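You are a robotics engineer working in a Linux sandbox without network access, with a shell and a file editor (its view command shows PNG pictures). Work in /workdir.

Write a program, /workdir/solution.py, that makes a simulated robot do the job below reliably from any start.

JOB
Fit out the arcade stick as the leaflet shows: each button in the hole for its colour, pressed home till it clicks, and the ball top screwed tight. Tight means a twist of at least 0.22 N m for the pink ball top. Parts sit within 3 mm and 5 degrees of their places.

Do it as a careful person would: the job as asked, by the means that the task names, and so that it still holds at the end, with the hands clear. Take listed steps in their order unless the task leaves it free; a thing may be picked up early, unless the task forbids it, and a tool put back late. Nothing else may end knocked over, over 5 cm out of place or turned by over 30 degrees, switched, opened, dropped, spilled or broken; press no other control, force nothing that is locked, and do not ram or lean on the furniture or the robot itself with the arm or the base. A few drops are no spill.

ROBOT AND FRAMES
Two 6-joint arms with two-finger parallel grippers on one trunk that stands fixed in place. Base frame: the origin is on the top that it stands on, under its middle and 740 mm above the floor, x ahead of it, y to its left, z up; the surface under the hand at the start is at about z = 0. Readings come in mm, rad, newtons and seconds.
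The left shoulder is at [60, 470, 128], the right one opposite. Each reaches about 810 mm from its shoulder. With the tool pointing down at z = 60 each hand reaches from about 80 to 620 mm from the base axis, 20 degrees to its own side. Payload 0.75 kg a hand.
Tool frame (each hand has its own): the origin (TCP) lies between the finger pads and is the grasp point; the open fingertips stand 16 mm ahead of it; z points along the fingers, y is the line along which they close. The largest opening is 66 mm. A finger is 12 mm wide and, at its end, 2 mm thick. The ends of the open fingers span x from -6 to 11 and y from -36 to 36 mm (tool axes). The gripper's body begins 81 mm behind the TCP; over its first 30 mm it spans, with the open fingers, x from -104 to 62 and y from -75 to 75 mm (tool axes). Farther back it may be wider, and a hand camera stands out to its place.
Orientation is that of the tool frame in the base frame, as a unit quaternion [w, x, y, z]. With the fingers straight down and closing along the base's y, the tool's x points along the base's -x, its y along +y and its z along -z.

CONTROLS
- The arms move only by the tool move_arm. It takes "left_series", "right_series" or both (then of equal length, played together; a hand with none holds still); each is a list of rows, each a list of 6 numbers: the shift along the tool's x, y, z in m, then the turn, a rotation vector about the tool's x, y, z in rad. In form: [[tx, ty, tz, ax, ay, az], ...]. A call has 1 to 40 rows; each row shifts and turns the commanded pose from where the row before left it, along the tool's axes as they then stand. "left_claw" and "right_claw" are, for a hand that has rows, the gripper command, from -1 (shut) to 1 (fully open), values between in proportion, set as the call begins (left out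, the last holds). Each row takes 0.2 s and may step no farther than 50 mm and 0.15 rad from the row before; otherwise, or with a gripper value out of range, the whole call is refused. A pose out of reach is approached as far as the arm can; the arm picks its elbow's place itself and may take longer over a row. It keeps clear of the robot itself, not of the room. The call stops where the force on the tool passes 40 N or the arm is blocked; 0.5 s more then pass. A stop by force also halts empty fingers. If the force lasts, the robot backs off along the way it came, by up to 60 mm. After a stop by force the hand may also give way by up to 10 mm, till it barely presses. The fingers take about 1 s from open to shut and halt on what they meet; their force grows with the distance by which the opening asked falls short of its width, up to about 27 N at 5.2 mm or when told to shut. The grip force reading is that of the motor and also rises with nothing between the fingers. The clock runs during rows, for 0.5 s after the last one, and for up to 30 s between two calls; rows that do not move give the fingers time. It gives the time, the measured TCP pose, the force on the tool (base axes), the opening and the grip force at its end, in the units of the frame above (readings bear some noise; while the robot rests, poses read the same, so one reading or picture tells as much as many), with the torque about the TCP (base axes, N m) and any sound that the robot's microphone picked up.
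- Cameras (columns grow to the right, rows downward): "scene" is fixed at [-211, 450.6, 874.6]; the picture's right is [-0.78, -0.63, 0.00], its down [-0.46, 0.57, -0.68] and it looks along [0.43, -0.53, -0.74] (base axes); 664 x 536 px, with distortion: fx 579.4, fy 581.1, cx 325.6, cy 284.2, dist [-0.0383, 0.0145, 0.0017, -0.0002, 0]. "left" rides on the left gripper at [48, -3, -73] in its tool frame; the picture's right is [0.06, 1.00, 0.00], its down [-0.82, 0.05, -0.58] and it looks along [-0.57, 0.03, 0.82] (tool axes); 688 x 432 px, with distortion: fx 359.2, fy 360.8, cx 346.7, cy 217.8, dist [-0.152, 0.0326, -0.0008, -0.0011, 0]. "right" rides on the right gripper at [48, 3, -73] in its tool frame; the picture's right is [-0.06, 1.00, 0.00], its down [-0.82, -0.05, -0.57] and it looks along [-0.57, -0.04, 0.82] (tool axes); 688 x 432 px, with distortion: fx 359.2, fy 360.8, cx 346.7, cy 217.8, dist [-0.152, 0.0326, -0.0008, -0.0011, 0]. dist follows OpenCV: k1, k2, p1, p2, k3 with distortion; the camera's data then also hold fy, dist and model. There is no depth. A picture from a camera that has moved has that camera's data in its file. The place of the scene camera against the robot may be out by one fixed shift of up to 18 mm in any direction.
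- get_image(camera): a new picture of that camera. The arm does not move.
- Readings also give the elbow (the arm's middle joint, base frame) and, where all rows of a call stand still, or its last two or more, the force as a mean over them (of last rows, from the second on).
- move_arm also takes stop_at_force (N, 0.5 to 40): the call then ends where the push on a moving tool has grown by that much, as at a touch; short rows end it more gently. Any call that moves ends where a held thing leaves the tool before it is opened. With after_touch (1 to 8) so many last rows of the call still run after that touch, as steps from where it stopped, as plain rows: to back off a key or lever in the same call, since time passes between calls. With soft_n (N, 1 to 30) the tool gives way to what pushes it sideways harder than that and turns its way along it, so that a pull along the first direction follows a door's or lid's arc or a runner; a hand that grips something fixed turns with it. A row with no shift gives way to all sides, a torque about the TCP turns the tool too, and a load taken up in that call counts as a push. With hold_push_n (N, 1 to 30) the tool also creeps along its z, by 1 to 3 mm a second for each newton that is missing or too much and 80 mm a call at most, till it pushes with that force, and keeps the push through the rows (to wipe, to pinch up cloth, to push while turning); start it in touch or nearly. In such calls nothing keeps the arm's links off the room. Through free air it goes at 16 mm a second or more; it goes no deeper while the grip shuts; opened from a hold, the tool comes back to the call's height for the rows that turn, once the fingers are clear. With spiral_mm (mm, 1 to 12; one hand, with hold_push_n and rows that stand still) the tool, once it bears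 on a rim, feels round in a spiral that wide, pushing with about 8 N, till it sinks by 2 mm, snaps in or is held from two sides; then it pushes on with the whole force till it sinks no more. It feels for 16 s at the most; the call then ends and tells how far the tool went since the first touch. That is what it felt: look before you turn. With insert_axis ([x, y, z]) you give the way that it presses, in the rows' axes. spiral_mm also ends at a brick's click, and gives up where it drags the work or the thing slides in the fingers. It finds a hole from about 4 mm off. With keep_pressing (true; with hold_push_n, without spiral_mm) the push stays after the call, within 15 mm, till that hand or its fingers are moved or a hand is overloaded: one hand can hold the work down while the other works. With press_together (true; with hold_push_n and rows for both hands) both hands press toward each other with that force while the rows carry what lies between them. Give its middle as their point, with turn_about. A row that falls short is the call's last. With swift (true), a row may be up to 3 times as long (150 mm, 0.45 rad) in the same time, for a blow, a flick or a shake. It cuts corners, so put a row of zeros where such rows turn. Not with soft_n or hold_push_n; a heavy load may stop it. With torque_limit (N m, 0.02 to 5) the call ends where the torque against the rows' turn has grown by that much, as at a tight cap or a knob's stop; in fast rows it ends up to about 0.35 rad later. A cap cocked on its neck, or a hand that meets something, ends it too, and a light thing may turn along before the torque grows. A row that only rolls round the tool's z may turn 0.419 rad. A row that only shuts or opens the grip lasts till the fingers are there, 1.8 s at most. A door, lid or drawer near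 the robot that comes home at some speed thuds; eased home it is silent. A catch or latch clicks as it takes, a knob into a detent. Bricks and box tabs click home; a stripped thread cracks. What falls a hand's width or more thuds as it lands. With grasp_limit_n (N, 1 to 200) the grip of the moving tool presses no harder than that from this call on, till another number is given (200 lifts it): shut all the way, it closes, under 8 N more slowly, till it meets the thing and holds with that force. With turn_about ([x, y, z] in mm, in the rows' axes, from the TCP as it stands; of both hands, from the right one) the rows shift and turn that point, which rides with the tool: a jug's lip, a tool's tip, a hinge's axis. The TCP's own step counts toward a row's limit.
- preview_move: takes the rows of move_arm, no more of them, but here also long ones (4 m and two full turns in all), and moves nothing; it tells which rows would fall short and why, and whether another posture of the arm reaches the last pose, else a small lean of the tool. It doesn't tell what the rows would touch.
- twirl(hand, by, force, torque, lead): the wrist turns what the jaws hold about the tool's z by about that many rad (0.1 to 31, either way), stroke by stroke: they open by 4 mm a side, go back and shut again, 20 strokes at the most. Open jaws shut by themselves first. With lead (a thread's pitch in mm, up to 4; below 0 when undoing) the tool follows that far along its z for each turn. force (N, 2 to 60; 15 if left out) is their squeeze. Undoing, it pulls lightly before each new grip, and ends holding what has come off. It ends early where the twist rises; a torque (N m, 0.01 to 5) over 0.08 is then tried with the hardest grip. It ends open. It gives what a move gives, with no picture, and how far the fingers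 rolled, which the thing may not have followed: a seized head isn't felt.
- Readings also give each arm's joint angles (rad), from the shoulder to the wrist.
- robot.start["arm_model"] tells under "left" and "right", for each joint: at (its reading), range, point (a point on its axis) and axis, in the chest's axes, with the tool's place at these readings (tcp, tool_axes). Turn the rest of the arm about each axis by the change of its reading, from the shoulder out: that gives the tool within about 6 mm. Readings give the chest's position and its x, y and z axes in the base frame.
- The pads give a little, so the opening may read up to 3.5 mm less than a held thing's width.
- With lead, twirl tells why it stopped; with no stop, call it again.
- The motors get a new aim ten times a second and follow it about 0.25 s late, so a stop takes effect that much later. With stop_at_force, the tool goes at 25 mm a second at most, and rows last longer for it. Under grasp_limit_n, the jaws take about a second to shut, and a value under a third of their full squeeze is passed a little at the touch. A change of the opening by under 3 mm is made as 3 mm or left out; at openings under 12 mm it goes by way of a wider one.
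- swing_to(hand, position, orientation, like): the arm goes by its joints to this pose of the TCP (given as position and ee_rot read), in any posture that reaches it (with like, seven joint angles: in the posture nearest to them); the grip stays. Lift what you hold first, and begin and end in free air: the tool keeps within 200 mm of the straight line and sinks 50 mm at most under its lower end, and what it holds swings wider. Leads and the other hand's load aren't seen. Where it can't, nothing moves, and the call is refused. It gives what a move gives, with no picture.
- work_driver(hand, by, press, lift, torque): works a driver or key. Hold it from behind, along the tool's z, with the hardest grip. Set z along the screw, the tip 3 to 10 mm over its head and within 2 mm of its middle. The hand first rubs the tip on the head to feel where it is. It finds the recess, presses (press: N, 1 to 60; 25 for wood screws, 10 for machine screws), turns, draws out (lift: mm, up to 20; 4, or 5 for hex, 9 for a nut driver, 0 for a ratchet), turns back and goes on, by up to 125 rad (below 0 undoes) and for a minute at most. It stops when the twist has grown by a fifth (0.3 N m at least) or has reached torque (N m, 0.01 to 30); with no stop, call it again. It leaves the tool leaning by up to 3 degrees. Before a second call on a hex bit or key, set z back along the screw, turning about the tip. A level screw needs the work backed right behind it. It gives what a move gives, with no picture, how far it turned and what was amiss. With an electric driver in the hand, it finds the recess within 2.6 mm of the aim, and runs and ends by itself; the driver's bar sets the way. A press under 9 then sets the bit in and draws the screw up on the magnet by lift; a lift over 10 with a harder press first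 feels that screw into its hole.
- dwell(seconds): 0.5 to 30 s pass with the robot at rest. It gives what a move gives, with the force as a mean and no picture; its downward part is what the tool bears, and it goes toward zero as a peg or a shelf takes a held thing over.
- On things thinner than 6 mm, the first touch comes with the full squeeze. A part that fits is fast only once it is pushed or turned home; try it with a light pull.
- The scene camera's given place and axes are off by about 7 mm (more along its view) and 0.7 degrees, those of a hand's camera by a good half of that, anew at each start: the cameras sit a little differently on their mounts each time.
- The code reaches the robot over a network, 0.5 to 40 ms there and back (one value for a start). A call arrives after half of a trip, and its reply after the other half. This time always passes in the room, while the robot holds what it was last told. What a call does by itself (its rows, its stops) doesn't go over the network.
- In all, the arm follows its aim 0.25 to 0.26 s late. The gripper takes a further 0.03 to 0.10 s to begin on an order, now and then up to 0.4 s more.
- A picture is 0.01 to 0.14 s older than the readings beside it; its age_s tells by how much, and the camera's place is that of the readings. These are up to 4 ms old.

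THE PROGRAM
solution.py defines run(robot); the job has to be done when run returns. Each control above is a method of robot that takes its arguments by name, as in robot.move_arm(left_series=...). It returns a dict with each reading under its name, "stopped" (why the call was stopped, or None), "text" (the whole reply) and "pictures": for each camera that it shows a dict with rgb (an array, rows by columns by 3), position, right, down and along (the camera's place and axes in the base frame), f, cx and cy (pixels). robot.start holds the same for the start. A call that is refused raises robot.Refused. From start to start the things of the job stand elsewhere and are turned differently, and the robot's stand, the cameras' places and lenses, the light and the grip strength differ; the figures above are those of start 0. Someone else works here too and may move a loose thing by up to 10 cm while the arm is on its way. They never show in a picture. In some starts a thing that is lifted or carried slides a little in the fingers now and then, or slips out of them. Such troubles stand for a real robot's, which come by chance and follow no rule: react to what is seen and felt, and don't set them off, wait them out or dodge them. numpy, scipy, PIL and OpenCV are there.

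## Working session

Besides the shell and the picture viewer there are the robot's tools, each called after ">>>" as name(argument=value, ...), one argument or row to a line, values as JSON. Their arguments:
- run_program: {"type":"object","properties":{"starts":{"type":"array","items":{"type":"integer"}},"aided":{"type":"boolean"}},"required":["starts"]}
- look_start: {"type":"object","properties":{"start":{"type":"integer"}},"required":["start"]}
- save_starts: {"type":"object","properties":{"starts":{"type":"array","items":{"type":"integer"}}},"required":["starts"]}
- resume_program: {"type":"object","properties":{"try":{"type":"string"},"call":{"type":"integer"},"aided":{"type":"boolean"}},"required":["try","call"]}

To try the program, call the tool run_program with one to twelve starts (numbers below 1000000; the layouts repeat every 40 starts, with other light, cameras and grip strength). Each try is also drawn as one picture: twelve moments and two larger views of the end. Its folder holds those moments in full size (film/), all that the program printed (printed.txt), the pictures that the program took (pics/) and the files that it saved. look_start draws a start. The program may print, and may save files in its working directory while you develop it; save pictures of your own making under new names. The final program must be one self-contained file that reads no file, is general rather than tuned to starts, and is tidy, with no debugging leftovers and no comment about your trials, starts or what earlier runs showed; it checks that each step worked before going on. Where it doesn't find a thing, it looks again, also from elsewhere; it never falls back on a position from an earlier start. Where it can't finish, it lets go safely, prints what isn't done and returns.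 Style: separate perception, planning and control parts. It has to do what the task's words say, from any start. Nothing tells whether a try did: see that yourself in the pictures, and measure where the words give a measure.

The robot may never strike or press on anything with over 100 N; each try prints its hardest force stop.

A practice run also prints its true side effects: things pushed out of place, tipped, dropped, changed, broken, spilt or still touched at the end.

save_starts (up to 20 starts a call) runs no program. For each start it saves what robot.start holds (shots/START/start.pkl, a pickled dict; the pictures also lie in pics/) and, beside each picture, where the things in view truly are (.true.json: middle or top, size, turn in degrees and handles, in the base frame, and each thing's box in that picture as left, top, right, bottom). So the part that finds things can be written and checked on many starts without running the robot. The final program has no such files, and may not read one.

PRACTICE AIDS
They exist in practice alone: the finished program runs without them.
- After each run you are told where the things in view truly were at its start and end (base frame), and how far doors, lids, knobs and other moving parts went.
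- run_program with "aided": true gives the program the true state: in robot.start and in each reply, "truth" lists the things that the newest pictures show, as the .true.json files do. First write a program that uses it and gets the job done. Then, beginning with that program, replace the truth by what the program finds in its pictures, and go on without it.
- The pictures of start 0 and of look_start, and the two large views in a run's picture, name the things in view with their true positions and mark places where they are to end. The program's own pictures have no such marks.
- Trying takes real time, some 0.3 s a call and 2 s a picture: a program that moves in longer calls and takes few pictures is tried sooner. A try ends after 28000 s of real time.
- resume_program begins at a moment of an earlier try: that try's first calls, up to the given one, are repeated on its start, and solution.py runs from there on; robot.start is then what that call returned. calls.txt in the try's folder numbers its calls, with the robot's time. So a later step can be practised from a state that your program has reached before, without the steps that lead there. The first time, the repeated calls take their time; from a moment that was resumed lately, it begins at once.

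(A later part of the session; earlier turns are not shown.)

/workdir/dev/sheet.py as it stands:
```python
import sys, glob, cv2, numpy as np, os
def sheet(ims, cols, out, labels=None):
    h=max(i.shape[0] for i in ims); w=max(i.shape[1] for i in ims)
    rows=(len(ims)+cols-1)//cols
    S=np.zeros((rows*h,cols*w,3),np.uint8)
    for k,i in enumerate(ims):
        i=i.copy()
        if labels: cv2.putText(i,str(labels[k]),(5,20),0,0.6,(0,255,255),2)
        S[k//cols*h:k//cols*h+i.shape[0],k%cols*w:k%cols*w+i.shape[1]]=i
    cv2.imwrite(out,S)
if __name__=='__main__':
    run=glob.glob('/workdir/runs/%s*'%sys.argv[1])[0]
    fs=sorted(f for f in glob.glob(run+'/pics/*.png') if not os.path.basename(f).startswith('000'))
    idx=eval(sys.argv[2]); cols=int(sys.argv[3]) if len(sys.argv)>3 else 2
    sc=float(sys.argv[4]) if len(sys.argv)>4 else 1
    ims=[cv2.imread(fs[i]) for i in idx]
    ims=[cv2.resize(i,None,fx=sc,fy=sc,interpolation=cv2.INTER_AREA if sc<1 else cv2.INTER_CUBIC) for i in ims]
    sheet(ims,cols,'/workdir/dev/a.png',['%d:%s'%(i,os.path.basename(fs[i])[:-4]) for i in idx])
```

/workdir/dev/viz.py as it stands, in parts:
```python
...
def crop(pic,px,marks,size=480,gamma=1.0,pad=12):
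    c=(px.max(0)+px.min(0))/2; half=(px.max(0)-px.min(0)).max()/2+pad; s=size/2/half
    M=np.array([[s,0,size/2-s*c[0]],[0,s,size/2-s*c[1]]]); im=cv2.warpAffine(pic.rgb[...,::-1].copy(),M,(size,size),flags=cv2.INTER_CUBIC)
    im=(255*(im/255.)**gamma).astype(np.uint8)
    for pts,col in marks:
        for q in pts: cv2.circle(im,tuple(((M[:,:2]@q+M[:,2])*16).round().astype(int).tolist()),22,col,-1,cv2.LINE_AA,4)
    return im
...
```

View /workdir/runs/042_start205/film.png

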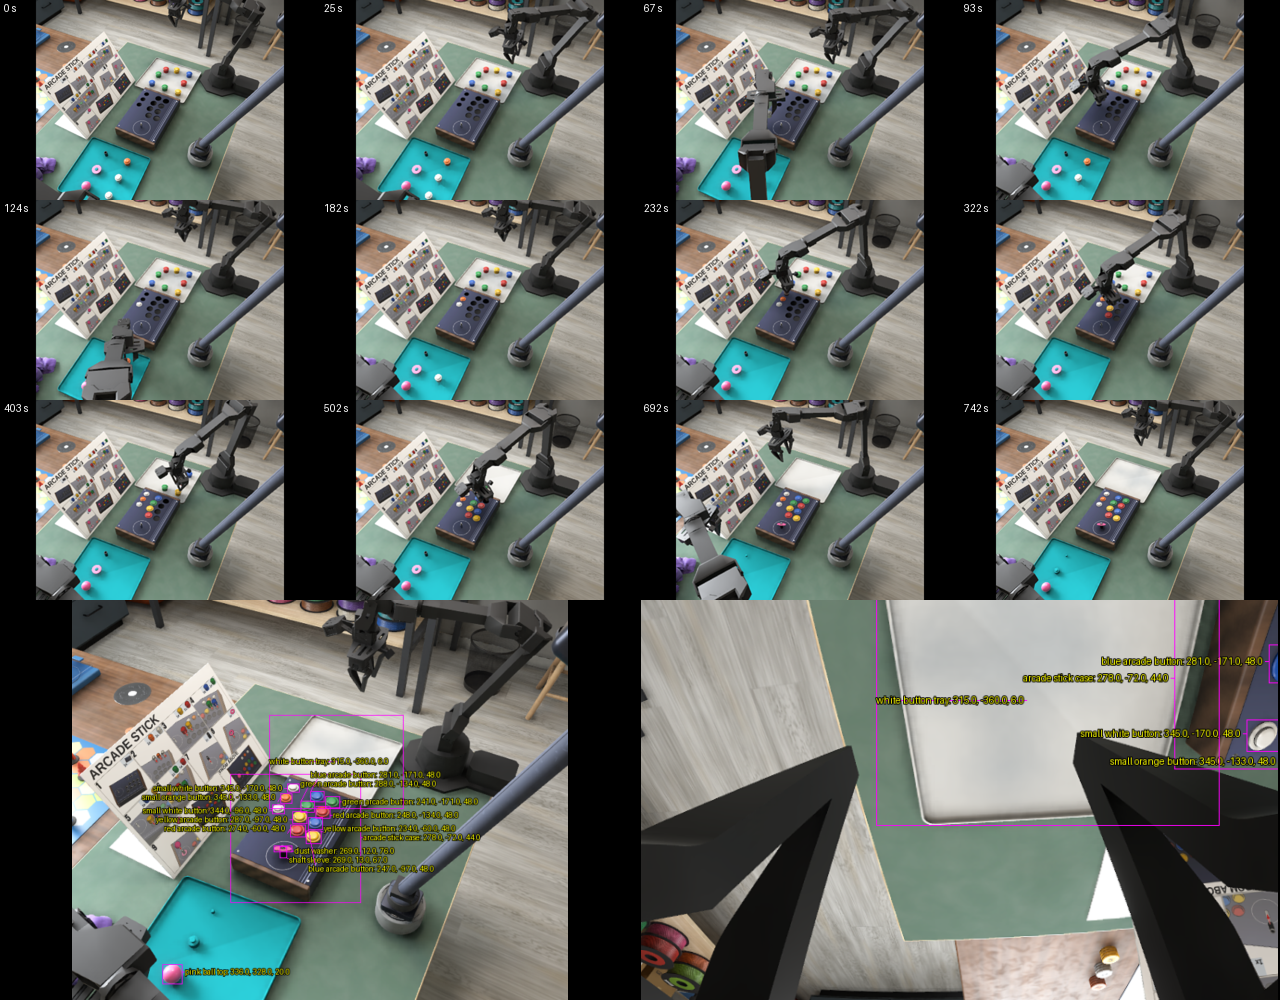

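```bash
cd /workdir && cat dev/src/i_job.py
```

```text
# =====================================================================================
# The job
# =====================================================================================

HOVER = 2.5  # a part is lined up this far above its seat
TIGHT = 0.22  # N m
AMPLY_TIGHT = 1.3 * TIGHT
WRIST_FRICTION = 0.05  # N m of a twist reading may be lost in the wrist


class Job:
    """The steps of the job, each with its checks."""

    def __init__(self, robot):
        chest = np.array(robot.start["chest position"])
        self.robot = robot
        self.bench = Bench({hand: Chain(robot.start["arm_model"][hand], np.round(chest)) for hand in HANDS})
        self.planner = Planner(self.bench)
        self.arms = {hand: Arm(robot, hand, self.bench.calibration) for hand in HANDS}
        self.blocked = []  # tool axes at which the part that is wanted could not be seen or gripped
        self.missed = []  # places at which it seemed to stand, but did not show from close by
        self.last_seen = TABLE_MIDDLE  # where the search for a missing part begins

    # ---- getting about

    def park(self, arm):
        place = np.array([280, 430 * np.sign(arm.chain.shoulder[1]), 230])
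        if norm(arm.tool[:3, 3] - place) > 30:
            self._go(arm, pose(pointing_down(0), place), None)

    def _go(self, arm, target, opening):
        here, held = arm.tool, self.bench.held[arm.hand]
        overhang = max(18.0, held.middle[2] + held.kind.shape.height / 2) if held else 18.0
        height = self.planner.cruising_height() + overhang
        ways = [self.planner.within_reach(arm.hand, shifted(T, (height - T[2, 3]) * UP))
                for T in (here, target) if T[2, 3] < height - 5]
        if norm((here[:3, 3] - target[:3, 3])[:2]) < 20 and here[2, 3] < target[2, 3] + 10:
            ways = []
        arm.move(*ways, target, opening=opening)

    def travel(self, arm, target, opening=None):
        """Go to a pose over the things in the way, once the other arm is clear."""
        for other in self.arms.values():
            if other is not arm and norm((other.tool[:3, 3] - target[:3, 3])[:2]) < 330:
                self.park(other)
        self._go(arm, target, opening)

    # ---- looking

    def get_bearings(self):
        """Find the case, learn each arm's errors from several views of it, and look over the parts."""
        calibration = self.bench.calibration
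        for arm in self.arms.values():
            calibration.meet_camera(arm.hand, Picture(self.robot.start["pictures"][arm.hand]), FULL_OPENING)
        for arm in sorted(self.arms.values(), key=lambda arm: abs(arm.tool[1, 3])):
            self.look_for_case(arm)
            for turn, height, lean in ((0.9, 170, -0.15), (-0.9, 150, 0.0)):
                view = self.look_from_above(arm, self.bench.case[:3, 3], turn, height, lean)
                calibration.see_fingers(arm.hand, view.picture, view.gap)
                if not self.bench.see_case(view):
                    self.look_for_case(arm)
                note("cal", calibration.last) #DEV
            for x in (330, 190):
                self.survey(arm, overview([x, 0.75 * arm.chain.shoulder[1]]))

    def look_from_above(self, arm, point, turn=0.0, height=220.0, lean=0.0):
        yaw = arm.chain.outward(point) + turn
        T = pose(pointing_down(yaw, lean), [*(point - 0.2 * height * bearing(yaw))[:2], height])
        opening = None if self.bench.held[arm.hand] else FULL_OPENING
        self.travel(arm, self.planner.within_reach(arm.hand, T, 0.93), opening)
        return arm.view()

    def look_for_case(self, arm):
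        last = self.bench.case[:3, 3]
        for shift, turn in (((0, 0), 0.0), ((0, -120), 0.4), ((0, 120), -0.4), ((-100, 0), 0.0), ((100, 0), 0.8)):
            if self.bench.find_case(self.look_from_above(arm, last + [*shift, 0], turn)):
                note("case", self.bench.calibration.x[:3], self.bench.calibration.score, self.bench.calibration.last) #DEV
                return
        raise Trouble("the case is not to be seen")

    def survey(self, arm, viewpoint):
        self.travel(arm, viewpoint, FULL_OPENING)
        view = arm.view()
        self.bench.see_parts(view)
        note("survey", arm.hand, viewpoint[:3, 3], self.bench.seen) #DEV
        return view

    def find(self, kind):
        """The loose parts of a kind. Unless one is known at a place where it was not missed, the table is searched."""
        viewpoints, views = self.planner.viewpoints(self.last_seen), []
        while not self.bench.parts_of(kind, self.missed) and viewpoints:
            hand, viewpoint = viewpoints.pop(0)
            views.append(self.survey(self.arms[hand], viewpoint))
        parts = (self.bench.parts_of(kind, self.missed) or self.bench.see_toppled(views, kind, self.missed, 0.6)
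                 or self.bench.parts_of(kind))
        if not parts:
            raise Missing("no %s is to be seen" % kind.name)
        return parts

    def look_about(self, arm, kind):
        """Look round the hand for a part that has got lost there."""
        self.last_seen = arm.tool[:3, 3]
        views = [self.look_from_above(arm, self.last_seen, turn, 190) for turn in (0.7, -0.7)]
        for view in views:
            self.bench.see_parts(view)
        self.bench.see_toppled(views, kind, [])

    def look_at_case(self, arm, view=None):
        view = view or arm.view()
        if not self.bench.see_case(view):
            self.look_for_case(arm)
            raise CaseMoved("the case is not where it was")
        return view

    def look_at_work(self, arm, slide=2.0):
        """Measure the held part and the case in one picture. Returns the part's pose in the case's frame."""
        view = arm.view()
        if not self.bench.see_held(view, slide):
            self.bench.held[arm.hand].sure = False
            raise Trouble("the part does not show in the fingers")
        self.look_at_case(arm, view)
        return inverse(self.bench.case) @ arm.tool @ self.bench.held[arm.hand].pose

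    # ---- picking up and setting down

    def hover_over(self, arm, part, lean):
        """Bring the open fingers over a part and measure it from there. Returns it and the tool's axes."""
        shape, opening = part.kind.shape, opening_for(part.kind.shape)
        for _ in range(3):
            self.last_seen = part.foot
            axes = self.planner.picking_axes(arm.hand, part, lean, self.blocked)
            if axes is None:
                self.missed.append(part.foot)
                raise Trouble("there is no way to grip the %s" % part.kind.name)
            self.travel(arm, shifted(grasp_pose(shape, part.foot, axes), (shape.height / 2 + 16) * UP), opening)
            view = self.look_at_case(arm) if self.bench.on_panel(part.foot) else arm.view()
            self.bench.forget(part.foot)
            seen = [p for p in self.bench.see_parts(view, radius=130) if p.kind is part.kind]
            if not seen and part.examined and self.bench.see_again(view, part):
                seen = [part]
                self.bench.loose.append(part)
            if not seen:
                self.bench.see_toppled([view], part.kind, self.missed)
                self.blocked.append(axes)
                self.missed.append(part.foot)
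                break
            part = min(seen, key=lambda p: norm(p.foot - self.last_seen))
            note("hover", part, "moved", part.foot - self.last_seen) #DEV
            if shape is BALL and self.bench.shows_hole(view, part):
                part.sure = False
                raise Trouble("the ball top has rolled over")
            if norm((part.foot - self.last_seen)[:2]) < 8:
                return part, axes
        raise Trouble("the %s is not where it was" % part.kind.name)

    def pick(self, arm, part, grasp):
        """Bring the open fingers, which are over a part, to a grasp and grip it."""
        axes, width = grasp[:3, :3], part.width(grasp[:3, 1])
        touches = carry(grasp, FINGERTIP)[2] < part.bottom + 5 and abs(part.bottom - PEG_HEIGHT) > 6
        if touches:
            arm.approach(shifted(grasp, 7 * UP))
        arm.move(grasp, step=10, free=not touches)
        note("down", carry(inverse(grasp), arm.tool[:3, 3])) #DEV
        if not touches and 1.5 < norm(arm.tool[:3, 3] - grasp[:3, 3]) < 6:
            arm.approach(grasp)
            note("again", carry(inverse(grasp), arm.tool[:3, 3])) #DEV
        if arm.tool[2, 3] - grasp[2, 3] > (5 if touches else 3) or norm(arm.tool[:3, 3] - grasp[:3, 3]) > 6:
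            self.blocked.append(axes)
            raise Trouble("the fingers did not get down beside the %s" % part.kind.name)
        arm.grip(0)
        self.bench.forget(part.middle)
        note("gripped", arm.gap) #DEV
        if not (-5.5 if part.stands else -8) < arm.gap - width < 1:
            arm.grip(width + 16)
            raise Trouble("the fingers missed the %s" % part.kind.name)
        self.blocked, self.missed = [], []
        held = self.bench.held[arm.hand] = replace(part, pose=inverse(arm.tool) @ part.pose)
        held.pose[1, 3] -= held.middle[1]

    def draw_off(self, arm, shape, by):
        """Open the fingers a little wider than a part and draw them up off it."""
        arm.grip(max(arm.gap, 2 * shape.radius) + by)
        self.bench.held[arm.hand] = None
        arm.move(self.planner.within_reach(arm.hand, shifted(arm.tool, (shape.height / 2 + 10) * UP)), step=12)

    def carry_to(self, arm, seat):
        """Bring the held part high over a point of the case. Returns the tool's axes for working there."""
        held = self.bench.held[arm.hand]
        for attempts_left in (2, 1, 0):
            foot = carry(self.bench.case, seat)
            axes = self.planner.placing_axes(arm.hand, held, foot)
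            if axes is None:
                raise Trouble("the place for the %s is out of reach" % held.kind.name)
            height = max(self.planner.cruising_height(), foot[2] + 15)
            self.travel(arm, self.planner.within_reach(arm.hand, placing_pose(held, [*foot[:2], height], axes)))
            try:
                self.look_at_work(arm)
                note("carried", "in hand", held.foot, np.degrees(held.pose[:2, 2]), "q %.2f" % held.quality, "gap", arm.gap) #DEV
                return axes
            except CaseMoved:
                if not attempts_left:
                    raise

    def release(self, arm, target):
        """Lower the held part to a tool pose at which it meets the panel, and let go."""
        held, target = self.bench.held[arm.hand], above_ground(target, PANEL_HEIGHT)
        upright = angle_between(target[:3, :3] @ held.pose[:3, 2], UP) < STEADY_TILT
        arm.move(shifted(target, 7 * UP), step=12)
        arm.move(shifted(target, -1.5 * upright * UP), step=4, free=False)
        part = replace(held, pose=arm.tool @ held.pose, quality=1.0)
        note("set down", part, part.bottom, arm.tool[:3, 3] - target[:3, 3]) #DEV
        if part.stands:
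            part = part.turned(UP)
        elif norm((part.middle - carry(self.bench.case, NEST))[:2]) > 5:
            part.sure = False
        part.pose[2, 3] += PANEL_HEIGHT - part.bottom
        self.bench.loose.append(part)
        self.last_seen = part.middle
        self.draw_off(arm, held.kind.shape, 14)

    def set_down(self, arm, spot):
        """Stand the held part on a spot of the panel."""
        seat = carry(inverse(self.bench.case), spot)
        axes = self.carry_to(arm, seat)
        self.release(arm, placing_pose(self.bench.held[arm.hand], carry(self.bench.case, seat), axes))

    def lay_down(self, arm):
        """Put the held part anywhere on the panel, as nearly upright as the tool can lean."""
        held = self.bench.held[arm.hand]
        place = self.planner.resting_place(arm.hand, held)
        if place is None:
            raise Trouble("there is no place to put the %s down" % held.kind.name)
        (spot, axes, _), seat = place, carry(inverse(self.bench.case), place[0])
        self.travel(arm, shifted(resting_pose(held, spot, axes), (self.planner.cruising_height() - PANEL_HEIGHT) * UP))
        view = arm.view()
        self.bench.see_held(view)
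        self.look_at_case(arm, view)
        note("to lay down", held.foot, held.pose[:3, 2], "q %.2f" % held.quality, "tool z", axes[:, 2], "q", arm.q, self.bench.calibration.last) #DEV
        self.release(arm, resting_pose(held, carry(self.bench.case, seat), axes))

    # ---- standing fallen parts up

    def examine(self, arm, part):
        """Look at a part from three sides to learn how it lies. It counts as missed till it has shown there."""
        height = self.planner.cruising_height() + 20
        self.bench.forget(part.middle)
        self.missed.append(part.middle)
        views = [self.look_from_above(arm, part.middle, turn, height) for turn in (-2.0, 0.0, 2.0)]
        if self.bench.on_panel(part.middle):
            self.look_at_case(arm, views[-1])
        seen = (self.bench.see_how_ball_lies if part.kind is BALL_TOP else self.bench.see_how_it_lies)(views, part)
        note("examined", seen) #DEV
        truth(self, part.kind.name.split()[-2]) #DEV
        if seen is None:
            raise Trouble("the %s is not where it was" % part.kind.name)
        self.bench.forget(part.middle)
        self.bench.loose.append(seen)
        self.missed = [place for place in self.missed if norm((place - seen.middle)[:2]) > 15]
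        return seen

    def stand_up(self, part):
        """Grip a fallen part with the tool leaning one way, and put it down with the tool leaning the other way."""
        arm = self.arms[self.planner.nearest_hand(part.middle)]
        if not part.sure:
            part = self.examine(arm, part)
        if part.stands:
            return
        axes = self.planner.righting_axes(arm.hand, part, self.blocked)
        if axes is None:
            self.missed.append(part.middle)
            raise Trouble("there is no way to grip the %s" % part.kind.name)
        self.last_seen, over = part.middle, backed_off(fallen_grasp(part, self.bench.ground(part), axes))
        self.travel(arm, over, part.width(axes[:, 1]) + 16)
        if not self.bench.see_again(self.look_at_case(arm) if self.bench.on_panel(part.middle) else arm.view(), part):
            part.sure = False
            raise Trouble("the %s is not where it was" % part.kind.name)
        if part.kind is SHAFT_SLEEVE and part.pose[:3, 2] @ axes[:, 2] > 0:
            part = part.turned(-part.pose[:3, 2])
        note("over fallen", part, "moved", part.middle - self.last_seen, "tool z", axes[:, 2], "q", arm.q, arm.tool[:3, 3] - over[:3, 3]) #DEV
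        self.pick(arm, part, fallen_grasp(part, self.bench.ground(part), axes))
        self.lay_down(arm)

    # ---- fitting

    def line_up(self, arm, seat, axes, tolerance=0.9):
        """Bring the held part upright to just over a point of the case."""
        held = self.bench.held[arm.hand]
        for attempt in range(6):
            target = placing_pose(held, carry(self.bench.case, seat + HOVER * UP), axes)
            if self.height_over(arm, seat) > HOVER + 7:
                arm.move(shifted(target, 8 * UP), step=12)
                arm.approach(shifted(target, 3 * UP))
            arm.approach(target)
            if norm((arm.tool[:3, 3] - target[:3, 3])[:2]) > tolerance + 0.1 * attempt:
                note("  missed by", arm.tool[:3, 3] - target[:3, 3]) #DEV
                arm.approach(target)
            T = self.look_at_work(arm, 0.7)
            error, tilt = T[:3, 3] - seat - HOVER * UP, angle_between(T[:3, 2], UP)
            note("line up", error, "tilt %.1f" % np.degrees(tilt), "in hand", held.foot, np.degrees(held.pose[:2, 2]), "q %.2f" % held.quality, self.bench.calibration.last) #DEV
            if norm(error[:2]) < tolerance + 0.1 * (attempt + 1) and abs(error[2]) < HOVER and tilt < 0.035:
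                return
        if norm(error[:2]) > tolerance + 1.5 or tilt > 0.07:
            raise Trouble("the %s does not line up" % held.kind.name)

    def height_over(self, arm, seat):
        """How far the foot of the held part is above a point of the case."""
        return carry(arm.tool, self.bench.held[arm.hand].foot)[2] - PANEL_HEIGHT - seat[2]

    def lower(self, arm, seat, depth):
        """Lower the held part to a depth under a point of the case, with its gripped end right over that point."""
        held = self.bench.held[arm.hand]
        aside = carry(self.bench.case, seat) - carry(arm.tool @ held.pose, held.kind.shape.grip[0] * UP)
        arm.move(shifted(arm.tool, [*aside[:2], -self.height_over(arm, seat) - depth]), step=4, free=False)

    def sink(self, arm, seat, depth):
        """Twist the held part down to a depth under a point of the case. Returns where it got, from that point."""
        held = self.bench.held[arm.hand]
        arm.twist_down(carry(arm.tool, held.foot), *sinking(held.kind, max(0.0, self.height_over(arm, seat)), depth))
        T = self.look_at_work(arm, 0.2)
        note("sunk", T[:3, 3] - seat, "tilt %.1f" % np.degrees(angle_between(T[:3, 2], UP)), "in hand", held.foot, np.degrees(held.pose[:2, 2]), "q %.2f" % held.quality, self.bench.calibration.last, arm.force) #DEV
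        return T[:3, 3] - seat

    def enter(self, arm, start, seat, axes):
        """Line the held part up over a point and sink it past its seat. If it catches, aim against the miss."""
        aside = np.zeros(3)
        for _ in range(4):
            self.line_up(arm, start + aside, axes)
            miss = self.sink(arm, seat, 5.0)
            if -3 < miss[2] < -1.2 and norm(miss[:2]) < 1.2:
                miss = self.sink(arm, seat, 4.0)
            if miss[2] < -3:
                return
            self.lower(arm, start, -5)
            aside[:2] = np.clip(0.5 * (aside - miss)[:2], -1.2, 1.2)
        self.bench.held[arm.hand].sure = False
        raise Trouble("the %s does not go in" % self.bench.held[arm.hand].kind.name)

    def put_button(self, arm, hole):
        kind, seat = self.bench.held[arm.hand].kind, HOLE_PLACES[hole]
        self.enter(arm, seat, seat, self.carry_to(arm, seat))
        self.lower(arm, seat, 9.0)
        self.bench.put(kind, hole)
        self.draw_off(arm, kind.shape, 8)

    def put_on_shaft(self, arm):
        kind, top = self.bench.held[arm.hand].kind, entry_of(None)
        axes = self.carry_to(arm, top)
        if kind is SHAFT_SLEEVE:
            self.enter(arm, top, SHAFT + BARE_SHAFT.rim * UP, axes)
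            self.lower(arm, SHAFT, 0.0)
        elif kind is DUST_WASHER:
            self.line_up(arm, top, axes, 2.0)
            self.enter(arm, SHAFT + SLEEVE.height * UP, SHAFT + SLEEVE.height * UP, axes)
            self.lower(arm, SHAFT, -5.0)
        else:
            self.enter(arm, top, top, axes)
        self.bench.put(kind, None)
        self.draw_off(arm, kind.shape, 12)

    # ---- fastening

    def hand_over(self, shape, seat, shunned):
        """An arm whose open hand stands over a point of the case. If there is none, one is brought there."""
        foot = carry(self.bench.case, seat)
        for arm in self.arms.values():
            if not shunned and arm.gap > 2 * shape.radius and norm((carry(arm.tool, FINGERTIP) - foot)[:2]) < 25:
                return arm
        hand = self.planner.nearest_hand(foot)
        lean = min(self.planner.lean_needed(hand, shape, foot), LEANS[-1])
        axes = self.planner.tool_axes(hand, shape, foot, lean, opening_for(shape), None, shunned)
        if axes is None:
            raise Trouble("the place is out of reach")
        over = shifted(grasp_pose(shape, foot, axes), 45 * UP)
        self.travel(self.arms[hand], self.planner.within_reach(hand, over), opening_for(shape))
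        return self.arms[hand]

    def height_in_seat(self, arm, kind, hole):
        """How far above its seat a part is that a hand stands over. None if it does not show there."""
        seat = seat_of(kind, hole)
        T = self.bench.see_fitted(self.look_at_case(arm), kind, seat)
        note("fitted", kind.name, self.bench.last, None if T is None else (T[:3, 3] - seat, round(np.degrees(angle_between(T[:3, 2], UP)), 1))) #DEV
        return None if T is None else T[2, 3] - seat[2]

    def inspect(self, kind, hole):
        """Look at a part that was put in its place. Returns the arm over it and its height above its seat."""
        shunned = []
        for _ in range(3):
            arm = self.hand_over(kind.shape, seat_of(kind, hole), shunned)
            height = self.height_in_seat(arm, kind, hole)
            if height is not None:
                return arm, height
            shunned.append(arm.tool[:3, :3])
        truth(self, kind.name.split()[-2]) #DEV
        self.bench.take_back(kind, hole)
        self.look_about(arm, kind)
        raise Trouble("the %s is not in its place" % kind.name)

    def press(self, kind, hole):
        """Press a button that sits in its hole with the shut fingertips till it clicks."""
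        arm, height = self.inspect(kind, hole)
        top = carry(self.bench.case, seat_of(kind, hole) + kind.shape.height * UP)
        axes = arm.tool[:3, :3]
        home, clicks = pose(axes, top - axes @ FINGERTIP), arm.clicks
        arm.grip(0)
        arm.move(shifted(home, (height + 4) * UP), step=5, free=False)
        note("over button", arm.tool[:3, 3] - home[:3, 3]) #DEV
        for beyond in (12, 12, 17, 22) if height > 4 else (12, 17, 22):
            arm.shove(shifted(home, np.clip(arm.tool[2, 3] - home[2, 3] - 6, 0, 20) * UP), beyond)
            note("press", beyond, arm.tool[:3, 3] - home[:3, 3], arm.force, arm.clicks - clicks) #DEV
            if arm.clicks > clicks or arm.force[2] > 30:
                break
        arm.move(shifted(home, (height + 16) * UP), step=10)
        if arm.clicks == clicks:
            arm.grip(opening_for(kind.shape))
            if self.inspect(kind, hole)[1] > 1:
                raise Trouble("the %s does not click" % kind.name)

    def centre_on_ball(self, arm, height):
        """Bring the open fingers round the ball top, whose foot is at a height over its seat."""
        foot = carry(self.bench.case, seat_of(BALL_TOP, None) + height * UP)
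        target = self.planner.turning_pose(arm.hand, foot, arm.tool[:3, :3])
        if arm.tool[2, 3] - target[2, 3] > 10:
            arm.move(shifted(target, 5 * UP), step=8, free=False)
        for _ in range(3):
            if norm(arm.tool[:3, 3] - target[:3, 3]) < 2:
                break
            arm.approach(target)
        arm.relax(target)
        note("centred", arm.tool[:3, 3] - target[:3, 3], "lean %.1f" % np.degrees(angle_between(target[:3, 2], -UP))) #DEV

    def tighten(self, arm):
        """Turn the gripped ball top on in small steps. Returns the greatest twist that it has surely taken."""
        start, twists = arm.tool[:3, 3], [0.0]
        for _ in range(14):
            arm.roll_to(arm.roll + 0.04)
            twists.append(arm.twist - WRIST_FRICTION)
            if min(twists[-2:]) > AMPLY_TIGHT or norm(arm.tool[:3, 3] - start) > 3:
                break
        note("tighten", np.array(twists) + WRIST_FRICTION, arm.tool[:3, 3] - start, arm.gap, arm.reply[arm.hand + "_grasp_force"]) #DEV
        return np.minimum(twists[1:], twists[:-1]).max()

    def screw_tight(self):
        """Run the ball top down its thread stroke by stroke, and tighten it, with a new grip if the fingers slip."""
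        arm, height = self.inspect(BALL_TOP, None)
        first, last = self.planner.roll_range(shifted(arm.tool, (PANEL_HEIGHT + 47 - arm.tool[2, 3]) * UP), arm.roll)
        resists, twists = False, [0.0]
        for _ in range(20):
            arm.roll_to(first)
            height = self.height_in_seat(arm, BALL_TOP, None) or height
            self.centre_on_ball(arm, height)
            arm.grip(0)
            if arm.gap < 2 * BALL.radius - 4:
                self.draw_off(arm, BALL, 24)
                raise Trouble("the fingers missed the ball top")
            if resists:
                twists.append(self.tighten(arm))
                resists = twists[-1] > 0.1
            else:
                resists = arm.roll_to(last, 0.41 if height > 2 else 0.15, torque_limit=0.12)
                note("stroke to %.2f" % arm.roll, arm.gap, arm.twist) #DEV
            if twists[-1] > AMPLY_TIGHT or sum(twist > TIGHT for twist in twists) == 3:
                break
            arm.grip(2 * BALL.radius + 12)
            self.centre_on_ball(arm, height)
        self.draw_off(arm, BALL, 16)
        if max(twists) <= TIGHT:
            raise Trouble("the ball top does not come tight")
        if height > 2.5:
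            raise Trouble("the ball top binds before it is down")

    def fasten(self, kind, hole):
        if hole is not None:
            self.press(kind, hole)
        elif kind is BALL_TOP:
            self.screw_tight()
        elif self.inspect(kind, None)[1] > 3:
            raise Trouble("the %s has not gone down" % kind.name)

    # ---- the job

    def advance(self, kind, hole):
        """Stand a part of a kind up, or take one to its place, or else to where the other hand can."""
        parts = self.find(kind)
        fallen = [part for part in parts if not part.stands]
        if fallen:
            return self.stand_up(fallen[0])
        route = self.planner.route(parts, hole)
        if route is None:
            raise Trouble("the %s is out of reach" % kind.name)
        note("ROUTE", kind.name, hole, route.hand, np.degrees(route.lean), route.spot) #DEV
        arm = self.arms[route.hand]
        try:
            part, axes = self.hover_over(arm, route.part, route.lean)
            self.pick(arm, part, grasp_pose(kind.shape, part.foot, axes))
        except Stopped:
            self.bench.forget(self.last_seen)
            self.look_for_case(arm)
            raise
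        if route.spot is not None:
            self.set_down(arm, route.spot)
        elif hole is not None:
            self.put_button(arm, hole)
        else:
            self.put_on_shaft(arm)

    def empty_hands(self, hole):
        """After trouble: note what has slipped out, and set down what is still held."""
        for arm in self.arms.values():
            held = self.bench.held[arm.hand]
            if held and arm.gap < held.kind.shape.radius:
                self.bench.held[arm.hand] = None
                note("SLIPPED at", arm.tool[:3, 3]) #DEV
                truth(self, held.kind.name.split()[-2]) #DEV
                if norm((carry(arm.tool, held.foot) - carry(self.bench.case, entry_of(hole)))[:2]) < 20:
                    self.bench.put(held.kind, hole)
                else:
                    self.look_about(arm, held.kind)
            elif held:
                self.lay_down(arm)

    def fit(self, kind, hole):
        """One step of the leaflet."""
        self.empty_hands(hole)
        for _ in range(8):
            if self.bench.holds(kind, hole):
                return self.fasten(kind, hole)
            self.advance(kind, hole)
        raise Trouble("the %s does not get to its place" % kind.name)

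    def withdraw(self):
        """Set down what is still held and take the hands clear."""
        self.empty_hands(None)
        for arm in sorted(self.arms.values(), key=lambda arm: abs(arm.tool[1, 3])):
            arm.grip(max(arm.gap, 20.0))
            self.park(arm)

    def persist(self, tries, step, *arguments):
        """Do a step, and again after trouble. Returns None, or the trouble that stayed in its way."""
        trouble = None
        for _ in range(tries):
            try:
                step(*arguments)
                return None
            except Missing as missing:
                return missing
            except (Trouble, ValueError, self.robot.Refused) as new_trouble:
                trouble = new_trouble
                print("Trouble:", trouble)
                if isinstance(trouble, ValueError): traceback.print_exc(file=sys.stdout) #DEV
        return trouble


def run(robot):
    job = Job(robot)
    job = start_job(robot) #DEV
    steps = list(LEAFLET)
    trouble = job.persist(3, job.get_bearings)
    while steps and not trouble:
        trouble = job.persist(12, job.fit, *steps[0])
        if not trouble:
            steps.pop(0)
    if trouble:
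        print("Not done, as %s: %s." % (trouble, ", ".join(kind.name for kind, _ in steps)))
    if job.persist(3, job.withdraw):
        print("Not done: the hands could not be taken clear.")
    elif not trouble:
        print("Done: all buttons have clicked home and the ball top is tight.")
```

```bash
cd /workdir && cat dev/viz.py; sed -n 270,322p runs/042_start205/calls.txt | awk '{printf "%s:%s:%s  ", $1,$2,substr($4,1,4)}'; echo; ls runs/042_start205/pics/*.png | wc -l
```

```text
import sys,pickle,glob; sys.path.insert(0,'/workdir/dev')
from core import *
from sheet import sheet
np.set_printoptions(precision=2,suppress=True,linewidth=190)
K={k.name:k for k in KINDS}
class Run:
    def __init__(s,run):
        s.dir=glob.glob('/workdir/runs/%s*'%run)[0]; s.L=pickle.load(open(s.dir+'/log.pkl','rb')); s.calls=s.L['calls']; s.tints={}
        s.chains={h:Chain(s.L['model'][h],np.array([0,0,128.])) for h in HANDS}; s.views={v['call']:v for v in s.L['views']}
        files=[f for f in sorted(glob.glob(s.dir+'/pics/*.png'),key=lambda f:int(f.split('/')[-1].split('_')[0])) if '/000_' not in f]
        shots=[n for n,c in enumerate(s.calls,1) if c[0]=='get_image']; s.file=dict(zip(shots[::-1],files[::-1]))
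    def rgb(s,n): return cv2.imread(s.file[n])[...,::-1].copy()
    def at(s,n):
        """bench and view as they were just before picture n was used"""
        v=s.views[n]; b=Bench(s.chains); b.calibration.x=v['x'].copy(); b.calibration.covariance=v['P'].copy()
        b.seated={k:K[m] for k,m in v['seated'].items()}; b.stack=[K[m] for m in v['stack']]; b.loose=[Part(K[m],T.copy()) for m,T in v['loose']]
        if v['held']: b.held[v['hand']]=Part(K[v['held'][0]],v['held'][1].copy())
        data=dict(f=v['f'][0],fy=v['f'][1],cx=v['c'][0],cy=v['c'][1],dist=v['dist'],right=[1,0,0],down=[0,1,0],along=[0,0,1],position=[0,0,0])
        if 'tint' not in v:
            if v['hand'] not in s.tints: s.tints[v['hand']]=finger_tint(Picture(dict(data,rgb=cv2.imread('/workdir/shots/%s/pics/000_%s.png'%(s.dir.split('start')[1],v['hand']))[...,::-1].copy())),66,inverse(b.calibration.mount(v['hand'])))
            v['tint']=s.tints[v['hand']]
        pic=Picture(dict(data,rgb=s.rgb(n)),v['tint'])
        return b,View(v['hand'],v['q'],v['gap'],pic)
    def show(s,ns,cols=3,crop=(0,688,0,432,0.7)):
        sheet([cv2.resize(s.rgb(n)[crop[2]:crop[3],crop[0]:crop[1],::-1],None,fx=crop[4],fy=crop[4],interpolation=cv2.INTER_CUBIC if crop[4]>=1 else cv2.INTER_AREA) for n in ns],cols,'/workdir/dev/a.png',[str(n) for n in ns])
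def crop(pic,px,marks,size=480,gamma=1.0,pad=12):
    c=(px.max(0)+px.min(0))/2; half=(px.max(0)-px.min(0)).max()/2+pad; s=size/2/half
    M=np.array([[s,0,size/2-s*c[0]],[0,s,size/2-s*c[1]]]); im=cv2.warpAffine(pic.rgb[...,::-1].copy(),M,(size,size),flags=cv2.INTER_CUBIC)
    im=(255*(im/255.)**gamma).astype(np.uint8)
    for pts,col in marks:
        for q in pts: cv2.circle(im,tuple(((M[:,:2]@q+M[:,2])*16).round().astype(int).tolist()),22,col,-1,cv2.LINE_AA,4)
    return im
def overlay(pic,shape,T,hidden=None,reach=2,**k):
    px=pic.project(carry(T,contour(shape,inverse(T)[:3,3])[0])); m=[(px,(0,255,255))]
    if hidden is not None: m.append((part_edges(pic,shape,hidden,T,reach).pixels,(255,0,255)))
    return crop(pic,px,m,**k)
if __name__=='__main__':
    a=sys.argv; Run(a[1]).show(list(eval(a[2])),int(a[3]) if len(a)>3 else 3,*([eval(a[4])] if len(a)>4 else []))
270:526.6:move  271:528.6:move  272:528.6:get_  273:533.0:move  274:533.0:get_  275:534.6:move  276:535.5:move  277:537.1:move  278:537.2:get_  279:538.9:move  280:540.5:move  281:541.9:move  282:543.5:move  283:548.3:move  284:548.4:get_  285:551.3:move  286:552.5:move  287:557.0:move  288:561.3:move  289:561.3:get_  290:563.0:move  291:565.0:move  292:567.0:move  293:567.0:get_  294:572.5:move  295:572.5:get_  296:574.8:move  297:576.6:move  298:578.3:move  299:578.4:get_  300:585.2:move  301:585.2:get_  302:588.0:move  303:589.1:move  304:593.7:move  305:593.7:get_  306:595.5:move  307:597.4:move  308:599.4:move  309:599.4:get_  310:601.0:move  311:603.0:move  312:604.9:move  313:605.0:get_  314:610.9:move  315:610.9:get_  316:613.8:move  317:615.5:move  318:616.9:move  319:617.0:get_  320:620.9:move  321:620.9:get_  322:626.1:move  
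112
```

```bash
cd /workdir && cat dev/src/b_kit.py dev/src/a_base.py | head -330
```

```text
# =====================================================================================
# The kit
# =====================================================================================

# The case's frame lies in the middle of its panel: x from the lever to the buttons, y to the back.
PANEL_HEIGHT = 54.0
PANEL_HALF = np.array([129.0, 95.0])
CASE_HALF = np.array([140.0, 96.0])
HOLES = np.array([[25, 66, 11.85], [62, 66, 11.85], [99, 66, 11.85],
                  [-12, -4, 14.85], [25, 9, 14.85], [62, 9, 14.85], [99, 2, 14.85],
                  [-12, -44, 14.85], [25, -31, 14.85], [62, -31, 14.85], [99, -38, 14.85]])
HOLE_PLACES = HOLES * [1, 1, 0]
NEST = HOLE_PLACES[[4, 5, 8, 9]].mean(axis=0)  # between these four buttons the ball top cannot roll
SHAFT = np.array([-85.0, -8.0, 0.0])
RING_RADIUS = 37.3
STRIPES = (-68.5, -75.4, -81.8)
TRAY_HEIGHT = 4.0
PEG_HEIGHT = 16.0  # the washer waits on a peg
BUTTON_DEPTH = 20.0  # of a seated button's foot under the panel
STEADY_TILT = 0.25  # a part that is let go with less tilt comes to stand


@dataclass(eq=False)
class Shape:
    """A turned part. Its frame lies in the middle of its foot, with z along its axis."""
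    profile: np.ndarray  # radius and height, from the foot's middle round to the top's middle
    rim: float  # the height of the widest circle that shows from above
    grip: tuple = ()  # the height at which it is gripped, and x and z of that point in the tool frame
    marks: tuple = ()  # radius and height of circles on top that are dark within
    dome: float = np.inf  # above this height its outline does not show clearly
    creases: tuple = ()  # the corners of the profile that also show inside its outline
    spacing: float = 2.5  # of the points along its sides

    @property
    def radius(self):
        return self.profile[:, 0].max()

    @property
    def height(self):
        return self.profile[-1, 1]


def button_shape(body, flange, plunger):
    profile = [(0, 0), (body - 1, 0), (body, 1.8), (body, 22), (flange, 22), (flange, 22.1), (flange - 1.5, 23.5),
               (plunger, 23.5), (plunger, 25.8), (0.75 * plunger, 27.2), (0, 28)]
    return Shape(np.array(profile), 22.0, (21.5, 3.0, 10.0), ((plunger + 0.7, 23.5),), 23.7)


def toppled_button_shape(body, flange, plunger):
    profile = [(0, 0), (body - 2, 0), (body, 2), (body, 20), (flange, 20), (flange, 21.8), (flange - 1.5, 23.4),
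               (plunger, 23.4), (plunger, 26.3), (0.6 * plunger, 27.5), (0, 28)]
    marks = ((plunger + 0.7, 23.4),)
    return Shape(np.array(profile), 22.0, (14.0, 3.0, 10.0), marks, creases=(1, 2, 4, 8), spacing=1.2)


def ball_shape(radius, middle):
    latitude = np.linspace(-np.arcsin(middle / radius), np.pi / 2, 14)
    outline = np.c_[radius * np.cos(latitude), middle + radius * np.sin(latitude)]
    return Shape(np.vstack([(0, 0), outline]), middle, (middle, 0.0, 7.0))


LARGE_BUTTON = button_shape(14.8, 16.7, 12.35)
SMALL_BUTTON = button_shape(11.75, 13.65, 9.25)
SLEEVE = Shape(np.array([(0, 0), (6.4, 0), (6.4, 25), (0, 25)]), 25.0, (18.0, 3.0, 9.0), ((4.6, 25.0),))
WASHER = Shape(np.array([(0, 0), (17, 0), (19, 2), (0, 2.0)]), 2.0, (1.0, 3.3, 13.0), ((7.0, 2.0),))
BALL = ball_shape(17.55, 15.5)
BARE_SHAFT = Shape(np.array([(0, 0), (4.5, 0), (4.5, 24), (3, 25), (3, 35), (0, 35.0)]), 24.0)

# The shapes with what shows of them from the side and from below.
TOPPLED = {LARGE_BUTTON: toppled_button_shape(14.8, 16.7, 12.35),
           SMALL_BUTTON: toppled_button_shape(11.75, 13.65, 9.25),
           SLEEVE: Shape(SLEEVE.profile, 25.0, (12.5, 3.0, 13.0), ((4.6, 0), (4.6, 25)), creases=(1, 2), spacing=0.6)}


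@dataclass(eq=False)
class Kind:
    name: str
    shape: Shape
    hue: tuple  # the ranges of its colour: hue in degrees, saturation and brightness from 0 to 1
    saturation: tuple = (0.2, 1.0)
    brightness: tuple = (0.15, 1.0)
    share: float = 0.48  # at least this share of its picture has that colour
    outline: float = 0.72  # at least this share of its outline shows
    glares: bool = False  # it has a flat top that a lamp can turn white


RED = Kind("red button", LARGE_BUTTON, (-14, 16))
YELLOW = Kind("yellow button", LARGE_BUTTON, (36, 75), (0.15, 1.0))
GREEN = Kind("green button", LARGE_BUTTON, (105, 160), (0.25, 1.0))
BLUE = Kind("blue button", LARGE_BUTTON, (205, 235), (0.3, 1.0))
WHITE = Kind("small white button", SMALL_BUTTON, (0, 360), (0.0, 0.22), (0.4, 1.0), share=0.65, outline=0.62)
ORANGE = Kind("small orange button", SMALL_BUTTON, (5, 42), (0.25, 1.0))
SHAFT_SLEEVE = Kind("shaft sleeve", SLEEVE, (0, 360), (0.0, 1.0), (0.0, 0.25), share=0.25)
LYING_SLEEVE = Kind("shaft sleeve", SLEEVE, (0, 360), (0.0, 0.3), (0.0, 0.5), share=0.5)
DUST_WASHER = Kind("dust washer", WASHER, (-100, -10), (0.05, 1.0), share=0.4, outline=0.8, glares=True)
BALL_TOP = Kind("ball top", BALL, (-60, -12), (0.15, 1.0), share=0.35)
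KINDS = (RED, YELLOW, GREEN, BLUE, WHITE, ORANGE, SHAFT_SLEEVE, DUST_WASHER, BALL_TOP)

# The leaflet's steps in their order: each part with its hole, or None for the shaft.
LEAFLET = ((WHITE, 0), (ORANGE, 1), (WHITE, 2), (RED, 3), (YELLOW, 4), (GREEN, 5), (BLUE, 6), (YELLOW, 7), (BLUE, 8),
           (RED, 9), (GREEN, 10), (SHAFT_SLEEVE, None), (DUST_WASHER, None), (BALL_TOP, None))


def beside_holes(points):
    """How far points in the case's frame lie from the rim of the nearest hole."""
    return (np.linalg.norm(points[..., None, :2] - HOLES[:, :2], axis=-1) - HOLES[:, 2]).min(axis=-1)


def entry_of(hole):
    """Where a part's foot enters its hole or goes onto the shaft, in the case's frame."""
    return SHAFT + BARE_SHAFT.height * UP if hole is None else HOLE_PLACES[hole]


def seat_of(kind, hole):
    """Where a part's foot ends, in the case's frame."""
    if hole is None:
        return SHAFT + SLEEVE.height * (kind is BALL_TOP) * UP
    return HOLE_PLACES[hole] - BUTTON_DEPTH * UP
"""Fit out the arcade stick: eleven buttons, shaft sleeve, dust washer and ball top.

Lengths are in mm and angles in rad. A pose is a 4 x 4 matrix.
The file has six parts: the kit, geometry, perception, planning, control, and the job that strings them together.
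"""
import re
from dataclasses import dataclass, replace
from functools import cached_property

import cv2
import numpy as np
from scipy.ndimage import map_coordinates
from scipy.spatial.transform import Rotation

HANDS = ("left", "right")
UP = np.array([0.0, 0.0, 1.0])
FULL_OPENING = 66.0
TABLE_MIDDLE = np.array([280.0, 0.0, 0.0])  # of the space in front of the robot, where searches begin


#KIT


# =====================================================================================
# Geometry
# =====================================================================================


def rot(vector):
    return cv2.Rodrigues(np.asarray(vector, float))[0]


def rotvec(matrix):
    return Rotation.from_matrix(matrix[:3, :3]).as_rotvec()


def pose(rotation=None, place=(0, 0, 0)):
    T = np.eye(4)
    if rotation is not None:
        T[:3, :3] = rotation
    T[:3, 3] = place
    return T


def inverse(T):
    return pose(T[:3, :3].T, -T[:3, :3].T @ T[:3, 3])


def carry(T, points):
    return np.asarray(points, float) @ T[:3, :3].T + T[:3, 3]


def small_pose(x):
    """The pose for a shift x[:3] and a turn x[3:]."""
    return pose(rot(x[3:]), x[:3])


def six(T):
    """The inverse of small_pose."""
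    return np.r_[T[:3, 3], rotvec(T)]


def shifted(T, by):
    return pose(T[:3, :3], T[:3, 3] + by)


def norm(v):
    return float(np.linalg.norm(v))


def unit(v):
    v = np.asarray(v, float)
    return v / np.maximum(np.linalg.norm(v, axis=-1, keepdims=True), 1e-12)


def turn_onto(a, b):
    """The smallest rotation that takes direction a to direction b."""
    axis = np.cross(a, b)
    if norm(axis) < 1e-9:
        axis = np.cross(a, [0.6, 0.8, 0.0])
    return rot(unit(axis) * angle_between(a, b))


def angle_between(a, b):
    return float(np.arctan2(norm(np.cross(a, b)), np.dot(a, b)))


def wrap(angle):
    return (angle + np.pi) % (2 * np.pi) - np.pi


def circle(count):
    a = np.linspace(0, 2 * np.pi, count, endpoint=False)
    return np.c_[np.cos(a), np.sin(a), np.zeros(count)]


def bearing(yaw):
    return np.array([np.cos(yaw), np.sin(yaw), 0.0])


def pointing_down(yaw, lean=0.0):
    """Tool axes: fingers down, the camera facing yaw, the fingertips leaning that way."""
    return rot([0, 0, yaw]) @ rot([0, -lean, 0]) @ np.diag([-1.0, 1.0, -1.0])


class Chain:
    """Kinematics of one arm, in the six joints that move."""

    def __init__(self, model, chest):
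        self.used = [j for j, axis in enumerate(model["axis"]) if any(axis)]
        self.home = np.array(model["at"])[self.used]
        self.limits = np.array(model["range"])[self.used]
        self.axes = unit(np.array(model["axis"])[self.used])
        self.points = np.array(model["point"])[self.used] + chest
        axes = Rotation.from_matrix(np.array(model["tool_axes"]).T).as_matrix()
        self.tool = pose(axes, np.array(model["tcp"]) + chest)
        self.shoulder = self.points[1]
        self.sense = np.sign(self.axes[0, 2])  # the two arms are mirror images
        self.span = norm(self.points[2] - self.points[1]) + norm(self.points[4] - self.points[2])
        self.hand_length = norm(self.tool[:3, 3] - self.points[4])

    def frames(self, q):
        T, frames = np.eye(4), []
        for axis, point, change in zip(self.axes, self.points, q - self.home):
            R = rot(axis * change)
            T = T @ pose(R, point - R @ point)
            frames.append(T)
        return frames

    def forward(self, q):
        return self.frames(q)[-1] @ self.tool

    def jacobian(self, q):
        frames = self.frames(q)
        tcp = (frames[-1] @ self.tool)[:3, 3]
        axes = np.array([T[:3, :3] @ a for T, a in zip(frames, self.axes)])
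        points = np.array([carry(T, p) for T, p in zip(frames, self.points)])
        return np.vstack([np.cross(axes, tcp - points).T, axes.T])

    def solve(self, target, seed):
        """Joint angles near seed that give the target pose, or come nearest to it."""
        q = np.array(seed, float)
        scale = np.array([1, 1, 1, 200, 200, 200.0])
        for _ in range(60):
            T = self.forward(q)
            error = scale * np.r_[target[:3, 3] - T[:3, 3], rotvec(target[:3, :3] @ T[:3, :3].T)]
            if norm(error) < 0.003:
                break
            J = self.jacobian(q) * scale[:, None]
            step = np.linalg.solve(J.T @ J + np.eye(6) * (1 + norm(error)), J.T @ error)
            q += step * min(1.0, 0.3 / np.abs(step).max())
        return q

    def wrist(self, T):
        return T[:3, 3] - self.hand_length * T[:3, 2]

    def stretch(self, T):
        """The share of its full length that the arm needs for tool pose T."""
        return norm(self.wrist(T) - self.shoulder) / self.span

    def posture(self, T):
        """Joint angles with the elbow up that come near to a tool pose that points downward."""
        yaw = self.outward(self.wrist(T))
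        roll = wrap(yaw - np.arctan2(T[1, 1], T[0, 1]) + np.pi / 2)
        return np.array([yaw * self.sense, 0.0, 1.7, 0.0, 1.45, roll * self.sense])

    def outward(self, point):
        """The yaw from the shoulder to a point."""
        return float(np.arctan2(point[1] - self.shoulder[1], point[0] - self.shoulder[0]))
```

```bash
cd /workdir && cat > dev/fv.py <<'E'
import sys,glob; sys.path.insert(0,'/workdir/dev')
import cv2
from sheet import sheet
def files(run):
    d=glob.glob('/workdir/runs/%s*'%run)[0]
    fs=[f for f in sorted(glob.glob(d+'/pics/*.png'),key=lambda f:int(f.split('/')[-1].split('_')[0])) if '/000_' not in f]
    shots=[int(l.split()[0]) for l in open(d+'/calls.txt') if 'get_image' in l]
    return dict(zip(shots[::-1],fs[::-1]))
if __name__=='__main__':
    a=sys.argv; F=files(a[1]); ns=list(eval(a[2])); crop=eval(a[4]) if len(a)>4 else (0,688,0,432,0.7)
    sheet([cv2.resize(cv2.imread(F[n])[crop[2]:crop[3],crop[0]:crop[1]],None,fx=crop[4],fy=crop[4],interpolation=cv2.INTER_CUBIC if crop[4]>=1 else cv2.INTER_AREA) for n in ns],int(a[3]),'/workdir/dev/a.png',[str(n) for n in ns])
E
python3 dev/fv.py 042_start205 "[278,284,289,293,295,299,301,305,309,313,315,319,321,323,325]" 3 "(150,550,90,390,1.1)"
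```

```text
(no output)
```

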